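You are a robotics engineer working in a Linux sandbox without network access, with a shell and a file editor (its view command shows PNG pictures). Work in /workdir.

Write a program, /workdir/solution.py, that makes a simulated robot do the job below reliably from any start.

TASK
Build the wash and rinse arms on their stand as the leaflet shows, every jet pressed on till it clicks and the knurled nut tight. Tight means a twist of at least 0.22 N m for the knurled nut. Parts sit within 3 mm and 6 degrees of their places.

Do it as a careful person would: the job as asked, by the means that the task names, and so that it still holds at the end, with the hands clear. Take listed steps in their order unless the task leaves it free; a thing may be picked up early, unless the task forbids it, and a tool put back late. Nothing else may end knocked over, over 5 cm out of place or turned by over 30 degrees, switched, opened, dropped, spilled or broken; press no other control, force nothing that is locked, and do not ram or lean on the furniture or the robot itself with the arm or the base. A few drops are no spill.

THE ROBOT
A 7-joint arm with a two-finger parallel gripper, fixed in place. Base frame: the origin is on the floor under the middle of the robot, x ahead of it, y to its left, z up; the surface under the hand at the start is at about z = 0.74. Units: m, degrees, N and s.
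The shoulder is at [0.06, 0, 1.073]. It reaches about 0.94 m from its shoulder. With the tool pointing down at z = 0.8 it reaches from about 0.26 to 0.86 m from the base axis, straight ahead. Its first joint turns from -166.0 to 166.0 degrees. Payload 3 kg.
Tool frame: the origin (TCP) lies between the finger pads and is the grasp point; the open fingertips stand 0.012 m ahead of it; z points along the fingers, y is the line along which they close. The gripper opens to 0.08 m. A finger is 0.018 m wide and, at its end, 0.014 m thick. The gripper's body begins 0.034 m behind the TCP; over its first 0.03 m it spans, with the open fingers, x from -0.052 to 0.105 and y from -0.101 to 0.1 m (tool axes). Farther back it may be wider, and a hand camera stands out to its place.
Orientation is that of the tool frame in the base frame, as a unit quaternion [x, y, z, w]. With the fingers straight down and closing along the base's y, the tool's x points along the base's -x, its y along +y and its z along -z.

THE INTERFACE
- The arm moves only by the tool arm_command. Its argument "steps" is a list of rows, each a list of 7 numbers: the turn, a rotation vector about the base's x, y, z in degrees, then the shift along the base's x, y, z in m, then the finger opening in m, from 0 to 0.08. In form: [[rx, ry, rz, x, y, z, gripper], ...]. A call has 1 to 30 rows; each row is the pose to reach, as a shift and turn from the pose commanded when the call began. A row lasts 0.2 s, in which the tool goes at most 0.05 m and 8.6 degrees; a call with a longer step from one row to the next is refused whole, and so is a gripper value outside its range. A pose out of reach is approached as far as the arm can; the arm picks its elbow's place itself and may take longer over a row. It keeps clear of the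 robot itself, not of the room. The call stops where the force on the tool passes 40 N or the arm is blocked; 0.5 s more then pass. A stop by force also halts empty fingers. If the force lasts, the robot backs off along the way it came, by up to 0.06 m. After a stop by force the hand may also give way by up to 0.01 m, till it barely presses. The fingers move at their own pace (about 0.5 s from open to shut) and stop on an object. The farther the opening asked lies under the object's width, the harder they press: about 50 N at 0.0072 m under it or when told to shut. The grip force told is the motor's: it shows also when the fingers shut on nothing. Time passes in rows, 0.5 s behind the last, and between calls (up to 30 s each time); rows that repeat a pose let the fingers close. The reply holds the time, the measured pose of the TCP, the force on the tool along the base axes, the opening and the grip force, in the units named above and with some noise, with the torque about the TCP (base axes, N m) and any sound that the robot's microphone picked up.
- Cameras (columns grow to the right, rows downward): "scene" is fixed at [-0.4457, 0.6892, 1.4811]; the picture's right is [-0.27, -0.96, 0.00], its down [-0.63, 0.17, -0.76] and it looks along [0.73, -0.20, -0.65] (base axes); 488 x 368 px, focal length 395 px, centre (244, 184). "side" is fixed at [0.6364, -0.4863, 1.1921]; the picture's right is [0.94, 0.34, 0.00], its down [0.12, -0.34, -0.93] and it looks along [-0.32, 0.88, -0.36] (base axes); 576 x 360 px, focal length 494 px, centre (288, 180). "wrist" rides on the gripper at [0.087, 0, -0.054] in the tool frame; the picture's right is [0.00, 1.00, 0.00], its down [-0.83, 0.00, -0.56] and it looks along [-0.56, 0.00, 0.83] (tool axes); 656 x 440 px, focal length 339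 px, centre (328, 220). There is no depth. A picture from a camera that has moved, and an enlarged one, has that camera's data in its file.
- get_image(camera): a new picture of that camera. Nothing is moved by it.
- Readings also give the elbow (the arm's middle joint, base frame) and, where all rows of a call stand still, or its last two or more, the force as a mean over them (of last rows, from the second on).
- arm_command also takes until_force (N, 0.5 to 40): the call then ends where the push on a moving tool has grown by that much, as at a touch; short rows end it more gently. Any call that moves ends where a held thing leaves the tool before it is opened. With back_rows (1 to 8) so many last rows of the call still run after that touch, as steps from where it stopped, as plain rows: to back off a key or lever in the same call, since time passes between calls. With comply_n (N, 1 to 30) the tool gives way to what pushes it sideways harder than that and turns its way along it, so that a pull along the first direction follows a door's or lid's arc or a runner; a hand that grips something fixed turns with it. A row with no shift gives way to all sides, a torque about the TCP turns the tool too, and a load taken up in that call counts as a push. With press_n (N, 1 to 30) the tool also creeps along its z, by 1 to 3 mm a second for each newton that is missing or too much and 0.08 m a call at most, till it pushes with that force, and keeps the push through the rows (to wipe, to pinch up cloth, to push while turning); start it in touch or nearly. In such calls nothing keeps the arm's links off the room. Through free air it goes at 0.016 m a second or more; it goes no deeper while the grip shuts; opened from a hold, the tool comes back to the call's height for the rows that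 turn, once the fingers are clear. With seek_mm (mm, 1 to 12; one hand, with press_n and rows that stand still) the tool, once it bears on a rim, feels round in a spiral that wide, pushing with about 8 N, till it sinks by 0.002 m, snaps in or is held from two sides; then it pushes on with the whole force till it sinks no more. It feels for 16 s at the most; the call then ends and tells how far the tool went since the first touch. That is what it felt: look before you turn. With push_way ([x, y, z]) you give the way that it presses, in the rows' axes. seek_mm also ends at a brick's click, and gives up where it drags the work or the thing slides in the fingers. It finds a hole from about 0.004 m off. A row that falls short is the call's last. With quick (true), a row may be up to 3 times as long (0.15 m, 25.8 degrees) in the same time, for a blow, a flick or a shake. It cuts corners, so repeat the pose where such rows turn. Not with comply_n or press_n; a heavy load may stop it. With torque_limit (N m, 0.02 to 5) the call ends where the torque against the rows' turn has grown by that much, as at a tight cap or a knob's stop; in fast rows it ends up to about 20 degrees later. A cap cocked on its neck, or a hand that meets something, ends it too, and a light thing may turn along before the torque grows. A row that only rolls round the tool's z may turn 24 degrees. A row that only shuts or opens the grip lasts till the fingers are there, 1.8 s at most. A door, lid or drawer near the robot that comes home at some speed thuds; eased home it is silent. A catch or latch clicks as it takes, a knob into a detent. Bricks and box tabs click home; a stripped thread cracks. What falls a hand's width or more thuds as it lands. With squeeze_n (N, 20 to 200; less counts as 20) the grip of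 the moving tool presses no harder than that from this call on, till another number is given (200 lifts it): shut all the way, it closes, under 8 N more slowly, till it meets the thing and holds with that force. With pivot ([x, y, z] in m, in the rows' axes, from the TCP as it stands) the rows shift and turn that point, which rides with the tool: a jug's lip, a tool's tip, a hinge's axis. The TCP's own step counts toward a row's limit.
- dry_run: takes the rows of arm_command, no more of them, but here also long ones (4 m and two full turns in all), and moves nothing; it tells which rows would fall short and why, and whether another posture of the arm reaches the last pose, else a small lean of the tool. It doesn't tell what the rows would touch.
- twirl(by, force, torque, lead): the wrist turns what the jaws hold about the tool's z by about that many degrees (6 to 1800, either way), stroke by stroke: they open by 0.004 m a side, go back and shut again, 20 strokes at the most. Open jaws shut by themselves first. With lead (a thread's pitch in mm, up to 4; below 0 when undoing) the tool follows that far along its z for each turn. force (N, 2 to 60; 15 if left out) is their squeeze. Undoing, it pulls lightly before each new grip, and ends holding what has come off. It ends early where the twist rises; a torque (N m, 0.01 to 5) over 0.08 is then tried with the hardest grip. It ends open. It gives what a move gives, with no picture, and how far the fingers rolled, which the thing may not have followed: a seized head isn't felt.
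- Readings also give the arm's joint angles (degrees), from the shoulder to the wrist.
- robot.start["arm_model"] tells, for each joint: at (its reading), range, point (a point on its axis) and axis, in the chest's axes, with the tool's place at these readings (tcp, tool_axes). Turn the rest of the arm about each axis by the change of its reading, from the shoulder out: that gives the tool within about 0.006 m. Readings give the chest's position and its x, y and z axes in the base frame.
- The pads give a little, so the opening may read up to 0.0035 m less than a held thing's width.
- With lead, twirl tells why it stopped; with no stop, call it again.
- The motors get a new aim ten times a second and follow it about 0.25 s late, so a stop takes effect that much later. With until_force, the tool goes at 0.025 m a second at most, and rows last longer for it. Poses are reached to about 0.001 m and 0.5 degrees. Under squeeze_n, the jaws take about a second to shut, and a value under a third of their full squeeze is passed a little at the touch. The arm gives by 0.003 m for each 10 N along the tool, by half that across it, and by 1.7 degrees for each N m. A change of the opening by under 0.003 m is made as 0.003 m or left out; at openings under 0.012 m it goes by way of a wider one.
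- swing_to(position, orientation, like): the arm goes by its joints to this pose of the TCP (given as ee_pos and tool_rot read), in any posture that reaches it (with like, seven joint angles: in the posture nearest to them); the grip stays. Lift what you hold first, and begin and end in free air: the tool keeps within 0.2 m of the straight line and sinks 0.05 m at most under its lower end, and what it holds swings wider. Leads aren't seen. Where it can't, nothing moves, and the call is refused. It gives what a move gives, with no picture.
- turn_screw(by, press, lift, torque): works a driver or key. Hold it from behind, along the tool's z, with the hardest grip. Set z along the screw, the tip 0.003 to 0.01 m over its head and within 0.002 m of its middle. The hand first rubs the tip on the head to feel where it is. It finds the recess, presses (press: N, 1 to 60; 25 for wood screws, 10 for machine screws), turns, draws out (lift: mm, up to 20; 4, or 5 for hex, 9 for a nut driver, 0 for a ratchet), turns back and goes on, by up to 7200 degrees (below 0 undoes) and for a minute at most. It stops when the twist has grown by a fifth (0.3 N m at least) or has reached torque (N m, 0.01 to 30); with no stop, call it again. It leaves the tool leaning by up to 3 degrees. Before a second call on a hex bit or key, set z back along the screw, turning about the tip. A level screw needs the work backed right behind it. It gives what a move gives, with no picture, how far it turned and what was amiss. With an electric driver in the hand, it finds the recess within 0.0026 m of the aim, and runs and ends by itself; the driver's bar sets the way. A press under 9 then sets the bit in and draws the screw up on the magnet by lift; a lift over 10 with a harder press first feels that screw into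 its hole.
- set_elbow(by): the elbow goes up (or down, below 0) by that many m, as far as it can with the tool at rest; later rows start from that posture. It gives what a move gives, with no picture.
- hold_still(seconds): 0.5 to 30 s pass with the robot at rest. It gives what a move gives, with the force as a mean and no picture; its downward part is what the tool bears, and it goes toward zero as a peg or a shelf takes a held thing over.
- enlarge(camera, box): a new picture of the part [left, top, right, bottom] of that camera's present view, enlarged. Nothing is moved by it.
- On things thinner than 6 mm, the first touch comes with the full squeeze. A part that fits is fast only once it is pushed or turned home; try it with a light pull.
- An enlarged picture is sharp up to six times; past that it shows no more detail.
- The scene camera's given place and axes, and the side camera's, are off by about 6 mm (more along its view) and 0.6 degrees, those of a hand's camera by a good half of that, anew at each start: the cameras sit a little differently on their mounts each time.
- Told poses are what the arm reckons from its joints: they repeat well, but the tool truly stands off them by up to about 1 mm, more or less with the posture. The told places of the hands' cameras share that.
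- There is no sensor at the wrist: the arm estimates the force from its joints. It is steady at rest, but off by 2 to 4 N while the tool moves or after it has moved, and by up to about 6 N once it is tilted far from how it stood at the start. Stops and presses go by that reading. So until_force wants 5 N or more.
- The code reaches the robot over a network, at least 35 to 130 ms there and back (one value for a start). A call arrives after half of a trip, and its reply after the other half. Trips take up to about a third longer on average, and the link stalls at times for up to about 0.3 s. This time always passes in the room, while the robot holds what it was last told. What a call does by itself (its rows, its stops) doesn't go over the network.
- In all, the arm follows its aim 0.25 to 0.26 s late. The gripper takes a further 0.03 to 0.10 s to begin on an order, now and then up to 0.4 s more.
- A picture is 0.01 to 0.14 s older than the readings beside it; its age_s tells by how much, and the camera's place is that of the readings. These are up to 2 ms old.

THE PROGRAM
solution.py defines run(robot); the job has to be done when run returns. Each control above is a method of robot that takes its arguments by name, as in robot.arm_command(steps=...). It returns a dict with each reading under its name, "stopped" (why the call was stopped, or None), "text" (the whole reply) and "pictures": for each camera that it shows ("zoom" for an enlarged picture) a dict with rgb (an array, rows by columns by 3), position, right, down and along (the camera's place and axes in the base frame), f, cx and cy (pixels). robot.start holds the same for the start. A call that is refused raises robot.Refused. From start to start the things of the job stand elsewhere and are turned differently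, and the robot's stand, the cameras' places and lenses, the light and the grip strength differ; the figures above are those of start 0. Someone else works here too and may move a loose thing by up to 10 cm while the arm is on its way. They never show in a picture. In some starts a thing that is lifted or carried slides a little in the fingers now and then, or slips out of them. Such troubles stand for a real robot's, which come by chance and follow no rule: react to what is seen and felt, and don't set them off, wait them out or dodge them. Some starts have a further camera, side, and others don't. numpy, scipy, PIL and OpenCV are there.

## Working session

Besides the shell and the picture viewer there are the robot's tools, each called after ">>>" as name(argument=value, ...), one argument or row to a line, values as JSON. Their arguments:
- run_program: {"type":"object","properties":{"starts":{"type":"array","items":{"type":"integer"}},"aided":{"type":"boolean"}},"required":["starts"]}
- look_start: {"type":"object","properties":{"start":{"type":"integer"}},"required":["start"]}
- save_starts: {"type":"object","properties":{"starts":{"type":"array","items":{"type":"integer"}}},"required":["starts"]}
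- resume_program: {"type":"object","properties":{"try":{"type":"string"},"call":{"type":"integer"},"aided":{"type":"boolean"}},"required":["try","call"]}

Start 0 reads:
time_s: 0.0
ee_pos: [0.2779, 0.3687, 1.0329]
tool_rot: [0.0, 1.0, 0.0, 0.0]
wrist_force: [0.0, 0.0, -0.1]
wrist_torque: [0.03, 0.0, 0.0]
width: 0.08
grip_force: 0.1
joint angles: [59.2, -17.9, 0.2, 143.9, 0.1, 54.0, 59.3]
elbow: [0.0499, -0.0161, 1.399]
chest position: [-0.0, 0.0, 1.073]
chest axes: [[1.0, 0.0002, 0.0], [-0.0002, 1.0, 0.0], [0.0, 0.0, 1.0]]
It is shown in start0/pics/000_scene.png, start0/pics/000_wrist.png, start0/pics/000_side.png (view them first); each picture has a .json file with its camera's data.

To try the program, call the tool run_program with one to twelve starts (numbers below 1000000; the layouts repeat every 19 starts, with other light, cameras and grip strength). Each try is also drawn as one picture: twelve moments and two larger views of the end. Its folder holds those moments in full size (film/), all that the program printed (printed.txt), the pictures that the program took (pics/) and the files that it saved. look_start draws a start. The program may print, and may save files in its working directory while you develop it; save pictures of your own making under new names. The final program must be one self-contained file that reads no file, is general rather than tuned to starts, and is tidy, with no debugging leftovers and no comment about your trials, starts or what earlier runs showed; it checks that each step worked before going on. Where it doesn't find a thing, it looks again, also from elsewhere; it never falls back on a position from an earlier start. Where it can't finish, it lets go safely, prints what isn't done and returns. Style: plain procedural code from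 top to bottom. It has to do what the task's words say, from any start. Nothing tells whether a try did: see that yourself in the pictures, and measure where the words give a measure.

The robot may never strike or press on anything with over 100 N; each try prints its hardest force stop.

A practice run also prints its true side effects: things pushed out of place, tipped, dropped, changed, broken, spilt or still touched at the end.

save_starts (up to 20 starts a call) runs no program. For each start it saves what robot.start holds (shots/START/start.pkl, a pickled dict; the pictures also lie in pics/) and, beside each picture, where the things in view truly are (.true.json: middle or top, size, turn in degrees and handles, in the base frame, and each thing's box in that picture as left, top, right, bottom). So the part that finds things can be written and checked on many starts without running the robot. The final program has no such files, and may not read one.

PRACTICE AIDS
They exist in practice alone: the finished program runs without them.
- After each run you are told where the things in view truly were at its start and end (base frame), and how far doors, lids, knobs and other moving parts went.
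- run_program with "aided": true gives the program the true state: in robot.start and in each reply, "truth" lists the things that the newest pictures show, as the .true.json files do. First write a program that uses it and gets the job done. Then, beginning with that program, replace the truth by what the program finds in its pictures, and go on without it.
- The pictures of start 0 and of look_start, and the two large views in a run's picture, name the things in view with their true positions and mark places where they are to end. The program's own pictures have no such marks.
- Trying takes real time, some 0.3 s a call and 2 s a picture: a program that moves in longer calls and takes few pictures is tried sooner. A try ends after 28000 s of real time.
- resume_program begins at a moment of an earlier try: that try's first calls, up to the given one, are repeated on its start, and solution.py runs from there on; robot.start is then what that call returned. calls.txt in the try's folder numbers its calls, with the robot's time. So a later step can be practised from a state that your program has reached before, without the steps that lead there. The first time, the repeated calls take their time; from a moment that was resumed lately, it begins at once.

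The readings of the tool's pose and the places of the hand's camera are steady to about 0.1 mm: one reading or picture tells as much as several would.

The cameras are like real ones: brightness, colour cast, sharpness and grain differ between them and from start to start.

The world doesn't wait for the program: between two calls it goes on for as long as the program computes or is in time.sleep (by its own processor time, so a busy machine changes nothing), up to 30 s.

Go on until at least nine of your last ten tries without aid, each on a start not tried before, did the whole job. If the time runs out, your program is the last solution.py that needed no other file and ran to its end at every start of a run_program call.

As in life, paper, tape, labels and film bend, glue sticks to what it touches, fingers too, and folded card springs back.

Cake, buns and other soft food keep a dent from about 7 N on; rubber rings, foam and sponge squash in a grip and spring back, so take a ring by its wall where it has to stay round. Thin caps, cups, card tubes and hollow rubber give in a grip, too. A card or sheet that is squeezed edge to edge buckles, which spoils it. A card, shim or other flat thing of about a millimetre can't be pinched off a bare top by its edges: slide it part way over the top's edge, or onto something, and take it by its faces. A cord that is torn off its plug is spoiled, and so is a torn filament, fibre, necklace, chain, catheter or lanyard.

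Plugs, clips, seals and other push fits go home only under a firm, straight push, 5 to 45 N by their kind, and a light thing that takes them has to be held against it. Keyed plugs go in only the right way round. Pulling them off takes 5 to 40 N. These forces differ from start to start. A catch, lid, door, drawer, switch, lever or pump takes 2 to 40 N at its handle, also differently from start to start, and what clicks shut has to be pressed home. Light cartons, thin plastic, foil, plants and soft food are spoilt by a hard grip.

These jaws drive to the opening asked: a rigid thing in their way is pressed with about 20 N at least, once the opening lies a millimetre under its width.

```bash
cd /workdir; ls -laR . | head -50; cat start0/pics/*.json; nproc; free -g; python3 -V; pip list 2>/dev/null
```

```text
.:
total 16
drwxr-xr-x  4 agent agent 4096 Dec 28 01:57 .
drwxr-xr-x 22 root  root  4096 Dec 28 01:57 ..
drwxr-xr-x  2 agent agent 4096 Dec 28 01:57 pics
drwxr-xr-x  3 agent agent 4096 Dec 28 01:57 start0

./pics:
total 8
drwxr-xr-x 2 agent agent 4096 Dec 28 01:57 .
drwxr-xr-x 4 agent agent 4096 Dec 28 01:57 ..

./start0:
total 12
drwxr-xr-x 3 agent agent 4096 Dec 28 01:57 .
drwxr-xr-x 4 agent agent 4096 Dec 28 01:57 ..
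drwxr-xr-x 2 agent agent 4096 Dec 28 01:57 pics

./start0/pics:
total 1188
drwxr-xr-x 2 agent agent   4096 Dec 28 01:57 .
drwxr-xr-x 3 agent agent   4096 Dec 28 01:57 ..
-rw-r--r-- 1 agent agent    198 Jan  1  1970 000_scene.json
-rw-r--r-- 1 agent agent 328216 Jan  1  1970 000_scene.png
-rw-r--r-- 1 agent agent    198 Jan  1  1970 000_side.json
-rw-r--r-- 1 agent agent 373335 Jan  1  1970 000_side.png
-rw-r--r-- 1 agent agent    196 Jan  1  1970 000_wrist.json
-rw-r--r-- 1 agent agent 485344 Jan  1  1970 000_wrist.png
{"position": [-0.4457, 0.6892, 1.4811], "right": [-0.2668, -0.9637, 0.0], "down": [-0.628, 0.1739, -0.7585], "along": [0.731, -0.2024, -0.6516], "f": 395.2, "cx": 244.0, "cy": 184.0, "age_s": 0.118}{"position": [0.6364, -0.4863, 1.1921], "right": [0.9404, 0.3402, 0.0], "down": [0.1214, -0.3355, -0.9342], "along": [-0.3178, 0.8785, -0.3568], "f": 494.5, "cx": 288.0, "cy": 180.0, "age_s": 0.126}{"position": [0.1922, 0.3692, 1.0862], "right": [-0.0006, 1.0, -0.0002], "down": [0.8262, 0.0006, 0.5633], "along": [0.5633, 0.0001, -0.8262], "f": 339.4, "cx": 328.0, "cy": 220.0, "age_s": 0.103}2
               total        used        free      shared  buff/cache   available
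Mem:               3           0           3           0           0           3
Swap:              0           0           0
Python 3.13.15
```

View /workdir/start0/pics/000_scene.png

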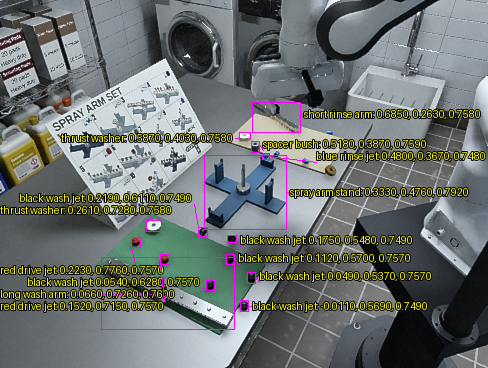

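View /workdir/start0/pics/000_wrist.png

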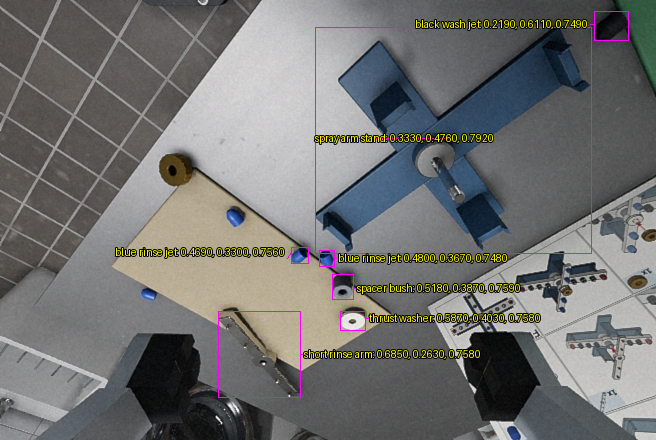

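View /workdir/start0/pics/000_side.png

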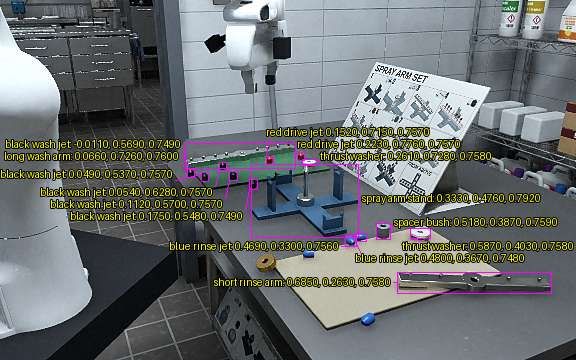

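>>> save_starts(
  starts=[0,1,2,3,4,5,6,7,8,9,10,11,12,13,14,15,16,17,18],
)

```text
shots/0: start.pkl, pics/000_scene.true.json, pics/000_wrist.true.json, pics/000_side.true.json
shots/1: start.pkl, pics/000_scene.true.json, pics/000_wrist.true.json, pics/000_side.true.json
shots/2: start.pkl, pics/000_scene.true.json, pics/000_wrist.true.json, pics/000_side.true.json
shots/3: start.pkl, pics/000_scene.true.json, pics/000_wrist.true.json, pics/000_side.true.json
shots/4: start.pkl, pics/000_scene.true.json, pics/000_wrist.true.json, pics/000_side.true.json
shots/5: start.pkl, pics/000_scene.true.json, pics/000_wrist.true.json, pics/000_side.true.json
shots/6: start.pkl, pics/000_scene.true.json, pics/000_wrist.true.json, pics/000_side.true.json
shots/7: start.pkl, pics/000_scene.true.json, pics/000_wrist.true.json, pics/000_side.true.json
shots/8: start.pkl, pics/000_scene.true.json, pics/000_wrist.true.json, pics/000_side.true.json
shots/9: start.pkl, pics/000_scene.true.json, pics/000_wrist.true.json, pics/000_side.true.json
shots/10: start.pkl, pics/000_scene.true.json, pics/000_wrist.true.json, pics/000_side.true.json
shots/11: start.pkl, pics/000_scene.true.json, pics/000_wrist.true.json, pics/000_side.true.json
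shots/12: start.pkl, pics/000_scene.true.json, pics/000_wrist.true.json, pics/000_side.true.json
shots/13: start.pkl, pics/000_scene.true.json, pics/000_wrist.true.json, pics/000_side.true.json
shots/14: start.pkl, pics/000_scene.true.json, pics/000_wrist.true.json, pics/000_side.true.json
shots/15: start.pkl, pics/000_scene.true.json, pics/000_wrist.true.json, pics/000_side.true.json
shots/16: start.pkl, pics/000_scene.true.json, pics/000_wrist.true.json, pics/000_side.true.json
shots/17: start.pkl, pics/000_scene.true.json, pics/000_wrist.true.json, pics/000_side.true.json
shots/18: start.pkl, pics/000_scene.true.json, pics/000_wrist.true.json, pics/000_side.true.json
```

```bash
cd /workdir; ls -R shots | head -30; for f in shots/0/*.true.json shots/0/pics/*.true.json; do echo $f; cat $f; echo; done; python3 -c "
import pickle
d=pickle.load(open('shots/0/start.pkl','rb'))
for k,v in d.items():
    if k!='pictures': print(k,v)
for k,v in d['pictures'].items(): print(k,{a:(b if a!='rgb' else b.shape) for a,b in v.items()})
"; python3 -c "import cv2,scipy,numpy;print(cv2.__version__,scipy.__version__,numpy.__version__)"
```

```text
shots:
0
1
10
11
12
13
14
15
16
17
18
2
3
4
5
6
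7
8
9

shots/0:
pics
start.pkl

shots/0/pics:
000_scene.json
000_scene.png
000_scene.true.json
000_side.json
shots/0/*.true.json

shots/0/pics/000_scene.true.json
{"time_s": 0.0, "things": [{"name": "spray arm stand", "centre": [0.333, 0.476, 0.792], "size": [0.29, 0.24, 0.104], "yaw": -48.0, "tilt": 0, "foot_top_z": [0.74, 0.844], "box": [204, 155, 286, 229]}, {"name": "thrust washer", "centre": [0.261, 0.728, 0.758], "size": [0.036, 0.034, 0.005], "yaw": -45.0, "tilt": 0, "foot_top_z": [0.756, 0.761], "box": [146, 220, 161, 231]}, {"name": "long wash arm", "centre": [0.066, 0.726, 0.76], "size": [0.324, 0.046, 0.024], "yaw": -133.0, "tilt": 0, "foot_top_z": [0.748, 0.772], "box": [101, 257, 234, 329]}, {"name": "spacer bush", "centre": [0.518, 0.387, 0.759], "size": [0.026, 0.025, 0.022], "yaw": -73.0, "tilt": 0, "foot_top_z": [0.748, 0.77], "box": [251, 141, 259, 152]}, {"name": "short rinse arm", "centre": [0.685, 0.263, 0.758], "size": [0.244, 0.036, 0.021], "yaw": -160.0, "tilt": 7, "foot_top_z": [0.739, 0.776], "box": [252, 102, 300, 132]}, {"name": "thrust washer", "centre": [0.587, 0.403, 0.758], "size": [0.036, 0.034, 0.005], "yaw": -45.0, "tilt": 0, "foot_top_z": [0.756, 0.761], "box": [239, 132, 250, 139]}, {"name": "black wash jet", "centre": [0.054, 0.628, 0.757], "size": [0.018, 0.018, 0.019], "yaw": -33.0, "tilt": 0, "foot_top_z": [0.748, 0.767], "box": [206, 280, 214, 290]}, {"name": "black wash jet", "centre": [0.049, 0.537, 0.757], "size": [0.018, 0.018, 0.019], "yaw": 19.0, "tilt": 0, "foot_top_z": [0.748, 0.767], "box": [247, 272, 255, 283]}, {"name": "black wash jet", "centre": [-0.011, 0.569, 0.749], "size": [0.018, 0.018, 0.019], "yaw": -14.0, "tilt": 0, "foot_top_z": [0.74, 0.759], "box": [240, 300, 248, 311]}, {"name": "black wash jet", "centre":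 [0.112, 0.57, 0.757], "size": [0.018, 0.018, 0.019], "yaw": 57.0, "tilt": 0, "foot_top_z": [0.748, 0.767], "box": [226, 254, 234, 264]}, {"name": "black wash jet", "centre": [0.175, 0.548, 0.749], "size": [0.018, 0.018, 0.019], "yaw": -75.0, "tilt": 132, "foot_top_z": [0.734, 0.763], "box": [227, 235, 236, 242]}, {"name": "black wash jet", "centre": [0.219, 0.611, 0.749], "size": [0.018, 0.018, 0.019], "yaw": 45.0, "tilt": 90, "foot_top_z": [0.738, 0.76], "box": [198, 227, 207, 236]}, {"name": "red drive jet", "centre": [0.223, 0.776, 0.757], "size": [0.018, 0.018, 0.019], "yaw": -160.0, "tilt": 0, "foot_top_z": [0.748, 0.767], "box": [131, 237, 140, 247]}, {"name": "red drive jet", "centre": [0.152, 0.715, 0.757], "size": [0.018, 0.018, 0.019], "yaw": 7.0, "tilt": 0, "foot_top_z": [0.748, 0.767], "box": [160, 254, 169, 264]}, {"name": "blue rinse jet", "centre": [0.469, 0.33, 0.756], "size": [0.016, 0.016, 0.019], "yaw": 45.0, "tilt": 90, "foot_top_z": [0.746, 0.765]}, {"name": "blue rinse jet", "centre": [0.48, 0.367, 0.748], "size": [0.016, 0.016, 0.019], "yaw": 22.0, "tilt": 90, "foot_top_z": [0.74, 0.756], "box": [262, 153, 269, 159]}]}
shots/0/pics/000_side.true.json
{"time_s": 0.0, "things": [{"name": "spray arm stand", "centre": [0.333, 0.476, 0.792], "size": [0.29, 0.24, 0.104], "yaw": -48.0, "tilt": 0, "foot_top_z": [0.74, 0.844], "box": [251, 164, 358, 237]}, {"name": "thrust washer", "centre": [0.261, 0.728, 0.758], "size": [0.036, 0.034, 0.005], "yaw": -45.0, "tilt": 0, "foot_top_z": [0.756, 0.761], "box": [302, 159, 316, 165]}, {"name": "long wash arm", "centre": [0.066, 0.726, 0.76], "size": [0.324, 0.046, 0.024], "yaw": -133.0, "tilt": 0, "foot_top_z": [0.748, 0.772], "box": [185, 143, 295, 168]}, {"name": "spacer bush", "centre": [0.518, 0.387, 0.759],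 "size": [0.026, 0.025, 0.022], "yaw": -73.0, "tilt": 0, "foot_top_z": [0.748, 0.77], "box": [376, 223, 390, 239]}, {"name": "short rinse arm", "centre": [0.685, 0.263, 0.758], "size": [0.244, 0.036, 0.021], "yaw": -160.0, "tilt": 7, "foot_top_z": [0.739, 0.776], "box": [397, 272, 551, 293]}, {"name": "thrust washer", "centre": [0.587, 0.403, 0.758], "size": [0.036, 0.034, 0.005], "yaw": -45.0, "tilt": 0, "foot_top_z": [0.756, 0.761], "box": [410, 228, 430, 238]}, {"name": "black wash jet", "centre": [0.054, 0.628, 0.757], "size": [0.018, 0.018, 0.019], "yaw": -33.0, "tilt": 0, "foot_top_z": [0.748, 0.767], "box": [219, 162, 226, 170]}, {"name": "black wash jet", "centre": [0.049, 0.537, 0.757], "size": [0.018, 0.018, 0.019], "yaw": 19.0, "tilt": 0, "foot_top_z": [0.748, 0.767], "box": [201, 172, 208, 181]}, {"name": "black wash jet", "centre": [-0.011, 0.569, 0.749], "size": [0.018, 0.018, 0.019], "yaw": -14.0, "tilt": 0, "foot_top_z": [0.74, 0.759], "box": [187, 169, 194, 177]}, {"name": "black wash jet", "centre": [0.112, 0.57, 0.757], "size": [0.018, 0.018, 0.019], "yaw": 57.0, "tilt": 0, "foot_top_z": [0.748, 0.767], "box": [229, 171, 237, 180]}, {"name": "black wash jet", "centre": [0.175, 0.548, 0.749], "size": [0.018, 0.018, 0.019], "yaw": -75.0, "tilt": 132, "foot_top_z": [0.734, 0.763], "box": [249, 179, 257, 189]}, {"name": "black wash jet", "centre": [0.219, 0.611, 0.749], "size": [0.018, 0.018, 0.019], "yaw": 45.0, "tilt": 90, "foot_top_z": [0.738, 0.76]}, {"name": "red drive jet", "centre": [0.223, 0.776, 0.757], "size": [0.018, 0.018, 0.019], "yaw": -160.0, "tilt": 0, "foot_top_z": [0.748, 0.767], "box": [297, 152, 304, 160]}, {"name": "red drive jet", "centre": [0.152, 0.715, 0.757], "size": [0.018, 0.018, 0.019], "yaw": 7.0, "tilt": 0, "foot_top_z": [0.748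, 0.767], "box": [266, 156, 273, 164]}, {"name": "blue rinse jet", "centre": [0.469, 0.33, 0.756], "size": [0.016, 0.016, 0.019], "yaw": 45.0, "tilt": 90, "foot_top_z": [0.746, 0.765], "box": [345, 235, 356, 246]}, {"name": "blue rinse jet", "centre": [0.48, 0.367, 0.748], "size": [0.016, 0.016, 0.019], "yaw": 22.0, "tilt": 90, "foot_top_z": [0.74, 0.756], "box": [355, 233, 366, 241]}]}
shots/0/pics/000_wrist.true.json
{"time_s": 0.0, "things": [{"name": "spray arm stand", "centre": [0.333, 0.476, 0.792], "size": [0.29, 0.24, 0.104], "yaw": -48.0, "tilt": 0, "foot_top_z": [0.74, 0.844], "box": [315, 27, 591, 253]}, {"name": "thrust washer", "centre": [0.261, 0.728, 0.758], "size": [0.036, 0.034, 0.005], "yaw": -45.0, "tilt": 0, "foot_top_z": [0.756, 0.761]}, {"name": "long wash arm", "centre": [0.066, 0.726, 0.76], "size": [0.324, 0.046, 0.024], "yaw": -133.0, "tilt": 0, "foot_top_z": [0.748, 0.772]}, {"name": "spacer bush", "centre": [0.518, 0.387, 0.759], "size": [0.026, 0.025, 0.022], "yaw": -73.0, "tilt": 0, "foot_top_z": [0.748, 0.77], "box": [332, 274, 353, 299]}, {"name": "short rinse arm", "centre": [0.685, 0.263, 0.758], "size": [0.244, 0.036, 0.021], "yaw": -160.0, "tilt": 7, "foot_top_z": [0.739, 0.776], "box": [218, 311, 300, 397]}, {"name": "thrust washer", "centre": [0.587, 0.403, 0.758], "size": [0.036, 0.034, 0.005], "yaw": -45.0, "tilt": 0, "foot_top_z": [0.756, 0.761], "box": [340, 311, 365, 330]}, {"name": "black wash jet", "centre": [0.054, 0.628, 0.757], "size": [0.018, 0.018, 0.019], "yaw": -33.0, "tilt": 0, "foot_top_z": [0.748, 0.767]}, {"name": "black wash jet", "centre": [0.049, 0.537, 0.757], "size": [0.018, 0.018, 0.019], "yaw": 19.0, "tilt": 0, "foot_top_z": [0.748, 0.767]}, {"name": "black wash jet", "centre": [-0.011, 0.569, 0.749], "size":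 [0.018, 0.018, 0.019], "yaw": -14.0, "tilt": 0, "foot_top_z": [0.74, 0.759]}, {"name": "black wash jet", "centre": [0.112, 0.57, 0.757], "size": [0.018, 0.018, 0.019], "yaw": 57.0, "tilt": 0, "foot_top_z": [0.748, 0.767]}, {"name": "black wash jet", "centre": [0.175, 0.548, 0.749], "size": [0.018, 0.018, 0.019], "yaw": -75.0, "tilt": 132, "foot_top_z": [0.734, 0.763]}, {"name": "black wash jet", "centre": [0.219, 0.611, 0.749], "size": [0.018, 0.018, 0.019], "yaw": 45.0, "tilt": 90, "foot_top_z": [0.738, 0.76], "box": [594, 11, 628, 40]}, {"name": "red drive jet", "centre": [0.223, 0.776, 0.757], "size": [0.018, 0.018, 0.019], "yaw": -160.0, "tilt": 0, "foot_top_z": [0.748, 0.767]}, {"name": "red drive jet", "centre": [0.152, 0.715, 0.757], "size": [0.018, 0.018, 0.019], "yaw": 7.0, "tilt": 0, "foot_top_z": [0.748, 0.767]}, {"name": "blue rinse jet", "centre": [0.469, 0.33, 0.756], "size": [0.016, 0.016, 0.019], "yaw": 45.0, "tilt": 90, "foot_top_z": [0.746, 0.765], "box": [291, 247, 308, 263]}, {"name": "blue rinse jet", "centre": [0.48, 0.367, 0.748], "size": [0.016, 0.016, 0.019], "yaw": 22.0, "tilt": 90, "foot_top_z": [0.74, 0.756], "box": [319, 250, 334, 266]}]}
stopped None
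text time_s: 0.0
ee_pos: [0.2779, 0.3687, 1.0329]
tool_rot: [0.0, 1.0, 0.0, 0.0]
wrist_force: [0.0, 0.0, -0.1]
wrist_torque: [0.03, 0.0, 0.0]
width: 0.08
grip_force: 0.1
joint angles: [59.2, -17.9, 0.2, 143.9, 0.1, 54.0, 59.3]
elbow: [0.0499, -0.0161, 1.399]
chest position: [-0.0, 0.0, 1.073]
chest axes: [[1.0, 0.0002, 0.0], [-0.0002, 1.0, 0.0], [0.0, 0.0, 1.0]]
time_s 0.0
ee_pos [0.2779, 0.3687, 1.0329]
tool_rot [0.0, 1.0, 0.0, 0.0]
wrist_force [0.0, 0.0, -0.1]
wrist_torque [0.03, 0.0, 0.0]
width 0.08
grip_force 0.1
joint angles [59.2, -17.9, 0.2, 143.9, 0.1, 54.0, 59.3]
elbow [0.0499, -0.0161, 1.399]
chest position [-0.0, 0.0, 1.073]
chest axes [[1.0, 0.0002, 0.0], [-0.0002, 1.0, 0.0], [0.0, 0.0, 1.0]]
arm_model {'at': [59.19, -17.93, 0.21, 143.94, 0.07, 54.0, 59.32], 'range': [[-164.0, 164.0], [-99.0, 99.0], [-164.0, 164.0], [6.0, 174.0], [-164.0, 164.0], [-33.0, 179.0], [-209.0, 119.0]], 'point': [[0.06, 0.0, 0.0], [0.06, 0.0, 0.0], [0.0102, -0.0835, 0.3007], [0.0501, -0.016, 0.3261], [0.2331, 0.293, 0.167], [0.2331, 0.293, 0.167], [0.278, 0.3687, 0.0599]], 'axis': [[0.0, 0.0, 1.0], [-0.8588, 0.5122, 0.0], [-0.1577, -0.2643, 0.9515], [-0.8607, 0.5092, -0.0012], [0.4124, 0.6958, -0.5881], [-0.8603, 0.5098, -0.0002], [0.0, -0.0004, -1.0]], 'slides': [False, False, False, False, False, False, False], 'tcp': [0.278, 0.3686, -0.0401], 'tool_axes': [[-1.0, -0.0006, 0.0], [-0.0006, 1.0, -0.0004], [0.0, -0.0004, -1.0]]}
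scene {'position': array([-0.4457,  0.6892,  1.4811]), 'right': array([-0.2668, -0.9637,  0.    ]), 'down': array([-0.628 ,  0.1739, -0.7585]), 'along': array([ 0.731 , -0.2024, -0.6516]), 'f': 395.2, 'cx': 244.0, 'cy': 184.0, 'age_s': 0.118, 'rgb': (368, 488, 3)}
wrist {'position': array([0.1922, 0.3692, 1.0862]), 'right': array([-6.e-04,  1.e+00, -2.e-04]), 'down': array([8.262e-01, 6.000e-04, 5.633e-01]), 'along': array([ 5.633e-01,  1.000e-04, -8.262e-01]), 'f': 339.4, 'cx': 328.0, 'cy': 220.0, 'age_s': 0.103, 'rgb': (440, 656, 3)}
side {'position': array([ 0.6364, -0.4863,  1.1921]), 'right': array([0.9404, 0.3402, 0.    ]), 'down': array([ 0.1214, -0.3355, -0.9342]), 'along': array([-0.3178,  0.8785, -0.3568]), 'f': 494.5, 'cx': 288.0, 'cy': 180.0, 'age_s': 0.126, 'rgb': (360, 576, 3)}
4.12.0 1.16.1 2.3.5cat: 'shots/0/*.true.json': No such file or directory
```

```bash
cd /workdir; mkdir -p tmp; cat > montage.py <<'E'
import pickle,numpy as np,cv2,sys
for cam in ['scene','wrist','side']:
    ims=[]
    for s in range(19):
        d=pickle.load(open(f'shots/{s}/start.pkl','rb'))
        if cam not in d['pictures']: continue
        p=d['pictures'][cam]
        im=p['rgb'][...,::-1].copy()
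        print(s,cam,im.shape,p['f'],p['position'],p['along'],d['ee_pos'] if cam=='wrist' else '')
        im=cv2.resize(im,(656,460))
        cv2.putText(im,str(s),(5,25),0,1,(0,0,255),2)
        ims.append(im)
    for k in range(0,len(ims),6):
        g=ims[k:k+6]
        while len(g)<6: g.append(np.zeros_like(ims[0]))
        cv2.imwrite(f'tmp/m_{cam}_{k//6}.png',np.vstack([np.hstack(g[:3]),np.hstack(g[3:])]))
E
python3 montage.py
```

```text
0 scene (368, 488, 3) 395.2 [-0.4457  0.6892  1.4811] [ 0.731  -0.2024 -0.6516] 
1 scene (368, 488, 3) 455.2 [-0.3998  0.356   1.392 ] [ 0.8262  0.0249 -0.5628] 
2 scene (368, 488, 3) 469.3 [-0.4907  0.7975  1.0568] [ 0.894  -0.3709 -0.2513] 
3 scene (368, 488, 3) 386.9 [-0.2378  0.839   1.3515] [ 0.6857 -0.4393 -0.5803] 
4 scene (368, 488, 3) 492.5 [0.2551 0.2719 1.8829] [ 0.0335  0.2574 -0.9657] 
5 scene (368, 488, 3) 444.0 [0.0299 0.3523 1.8158] [ 0.3591  0.0769 -0.9301] 
6 scene (368, 488, 3) 505.5 [0.173  1.1219 1.7338] [ 0.2991 -0.6897 -0.6594] 
7 scene (368, 488, 3) 441.7 [0.7885 0.5101 1.0786] [-0.292  -0.9222 -0.2536] 
8 scene (368, 488, 3) 391.6 [0.2495 0.6718 1.6319] [ 0.3709 -0.4611 -0.8061] 
9 scene (368, 488, 3) 447.9 [-0.4282  0.5048  1.4486] [ 0.7414 -0.0584 -0.6685] 
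10 scene (368, 488, 3) 384.3 [-0.2176  0.7805  1.4474] [ 0.6839 -0.2962 -0.6667] 
11 scene (368, 488, 3) 505.5 [-0.5596  1.029   1.6021] [ 0.6989 -0.4198 -0.5791] 
12 scene (368, 488, 3) 461.5 [0.3725 1.1288 1.6212] [-0.1178 -0.6348 -0.7636] 
13 scene (368, 488, 3) 413.5 [-0.5314  0.6037  1.2849] [ 0.8695 -0.1511 -0.4702] 
14 scene (368, 488, 3) 471.6 [-0.546   0.3766  1.1109] [ 0.9535  0.0915 -0.2873] 
15 scene (368, 488, 3) 426.9 [-0.3748  0.5596  1.4218] [ 0.7695 -0.0442 -0.6371] 
16 scene (368, 488, 3) 491.4 [-0.4108  0.6369  1.1691] [ 0.9116 -0.2101 -0.3534] 
17 scene (368, 488, 3) 505.5 [ 0.4513 -0.5356  1.1944] [-0.029   0.9282 -0.371 ] 
18 scene (368, 488, 3) 484.8 [-0.3937  0.6443  1.1309] [ 0.9011 -0.2634 -0.3446] 
0 wrist (440, 656, 3) 339.4 [0.1922 0.3692 1.0862] [ 5.633e-01  1.000e-04 -8.262e-01] [0.2779, 0.3687, 1.0329]
1 wrist (440, 656, 3) 339.4 [ 0.4012 -0.0194  1.0816] [ 5.613e-01 -3.000e-04 -8.277e-01] [0.4876, -0.0181, 1.0284]
2 wrist (440, 656, 3) 339.4 [0.057  0.391  1.0847] [ 0.5611 -0.001  -0.8277] [0.1435, 0.3894, 1.0317]
3 wrist (440, 656, 3) 339.4 [0.3929 0.0814 1.1415] [ 5.643e-01 -3.000e-04 -8.256e-01] [0.4785, 0.081, 1.0881]
4 wrist (440, 656, 3) 339.4 [0.0721 0.486  1.0542] [ 0.5616 -0.0026 -0.8274] [0.1595, 0.4851, 1.001]
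5 wrist (440, 656, 3) 339.4 [-0.0825  0.4502  1.0505] [ 5.620e-01 -2.000e-04 -8.272e-01] [0.0051, 0.4498, 0.997]
6 wrist (440, 656, 3) 339.4 [ 0.291  -0.1093  1.1368] [ 0.5599  0.0017 -0.8285] [0.3748, -0.1107, 1.086]
7 wrist (440, 656, 3) 339.4 [ 0.1469 -0.4212  1.0579] [ 0.5629  0.0011 -0.8266] [0.2353, -0.4213, 1.0048]
8 wrist (440, 656, 3) 339.4 [0.1462 0.3502 1.07  ] [ 0.5624 -0.0019 -0.8269] [0.2316, 0.3493, 1.0169]
9 wrist (440, 656, 3) 339.4 [0.3481 0.3525 1.0423] [ 5.632e-01  3.000e-04 -8.263e-01] [0.434, 0.3537, 0.9893]
10 wrist (440, 656, 3) 339.4 [0.3805 0.1695 1.0673] [ 0.5627 -0.0012 -0.8267] [0.4669, 0.1711, 1.0141]
11 wrist (440, 656, 3) 339.4 [0.1162 0.3558 1.0535] [ 0.562  -0.0011 -0.8271] [0.2031, 0.3568, 1.0001]
12 wrist (440, 656, 3) 339.4 [0.3278 0.3132 1.0516] [ 0.5631  0.0025 -0.8264] [0.4154, 0.3143, 0.9987]
13 wrist (440, 656, 3) 339.4 [-0.0579  0.4959  1.114 ] [ 0.5617  0.0015 -0.8274] [0.0297, 0.4958, 1.0606]
14 wrist (440, 656, 3) 339.4 [0.2968 0.2392 1.1451] [ 0.5637  0.0027 -0.8259] [0.3849, 0.2389, 1.092]
15 wrist (440, 656, 3) 339.4 [0.1439 0.315  1.0644] [ 5.624e-01  6.000e-04 -8.269e-01] [0.2293, 0.314, 1.0113]
16 wrist (440, 656, 3) 339.4 [0.242  0.4519 1.1388] [ 5.630e-01  7.000e-04 -8.264e-01] [0.3286, 0.4533, 1.0855]
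17 wrist (440, 656, 3) 339.4 [0.4373 0.0873 1.0771] [ 0.5627  0.0024 -0.8266] [0.5232, 0.0862, 1.024]
18 wrist (440, 656, 3) 339.4 [0.1136 0.3803 1.1118] [ 5.613e-01 -2.000e-04 -8.277e-01] [0.2, 0.3814, 1.0588]
0 side (360, 576, 3) 494.5 [ 0.6364 -0.4863  1.1921] [-0.3178  0.8785 -0.3568] 
1 side (360, 576, 3) 494.5 [ 0.6883 -0.5748  1.1668] [-0.2585  0.9043 -0.3398] 
2 side (360, 576, 3) 463.7 [ 0.6029 -0.4677  1.0568] [-0.2859  0.9255 -0.2485] 
3 side (360, 576, 3) 457.0 [ 0.7956 -0.3997  1.1561] [-0.3972  0.8454 -0.3571] 
4 side (360, 576, 3) 476.2 [ 0.9222 -0.257   1.1738] [-0.6314  0.7179 -0.2932] 
5 side (360, 576, 3) 478.3 [-0.4851  0.8494  1.1107] [ 0.8707 -0.3929 -0.2958] 
6 side (360, 576, 3) 494.5 [-0.0828  0.8629  1.1419] [ 0.7036 -0.6517 -0.2832] 
7 side (360, 576, 3) 494.5 [-0.4705 -0.3815  1.0784] [ 0.9587 -0.0304 -0.2828] 
8 side (360, 576, 3) 433.2 [ 0.0797 -0.5344  1.2458] [ 0.5601  0.6871 -0.4627] 
9 side (360, 576, 3) 494.5 [ 0.8382 -0.4658  1.143 ] [-0.4688  0.8159 -0.3384] 
10 side (360, 576, 3) 450.9 [ 0.6073 -0.3922  1.1884] [-0.1838  0.9002 -0.3947] 
11 side (360, 576, 3) 472.4 [-0.5516  0.4963  1.1103] [ 0.9677  0.0018 -0.2521] 
12 side (360, 576, 3) 465.8 [-0.5853  0.1793  1.0666] [ 0.8728  0.4154 -0.2563] 
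13 side (360, 576, 3) 397.6 [ 0.4724 -0.4611  1.2846] [-0.1436  0.8484 -0.5094] 
14 side (360, 576, 3) 494.5 [ 0.7143 -0.4908  1.0577] [-0.3106  0.9242 -0.2221] 
15 side (360, 576, 3) 488.0 [ 0.681  -0.3618  1.1794] [-0.2315  0.9036 -0.3605] 
16 side (360, 576, 3) 494.5 [ 0.8216 -0.4737  1.2708] [-0.3529  0.8239 -0.4434] 
17 side (360, 576, 3) 489.7 [-0.5521  0.6383  1.1945] [ 0.9046 -0.214  -0.3687] 
18 side (360, 576, 3) 491.9 [ 0.5092 -0.5933  1.1311] [-0.0114  0.9508 -0.3096] 
```

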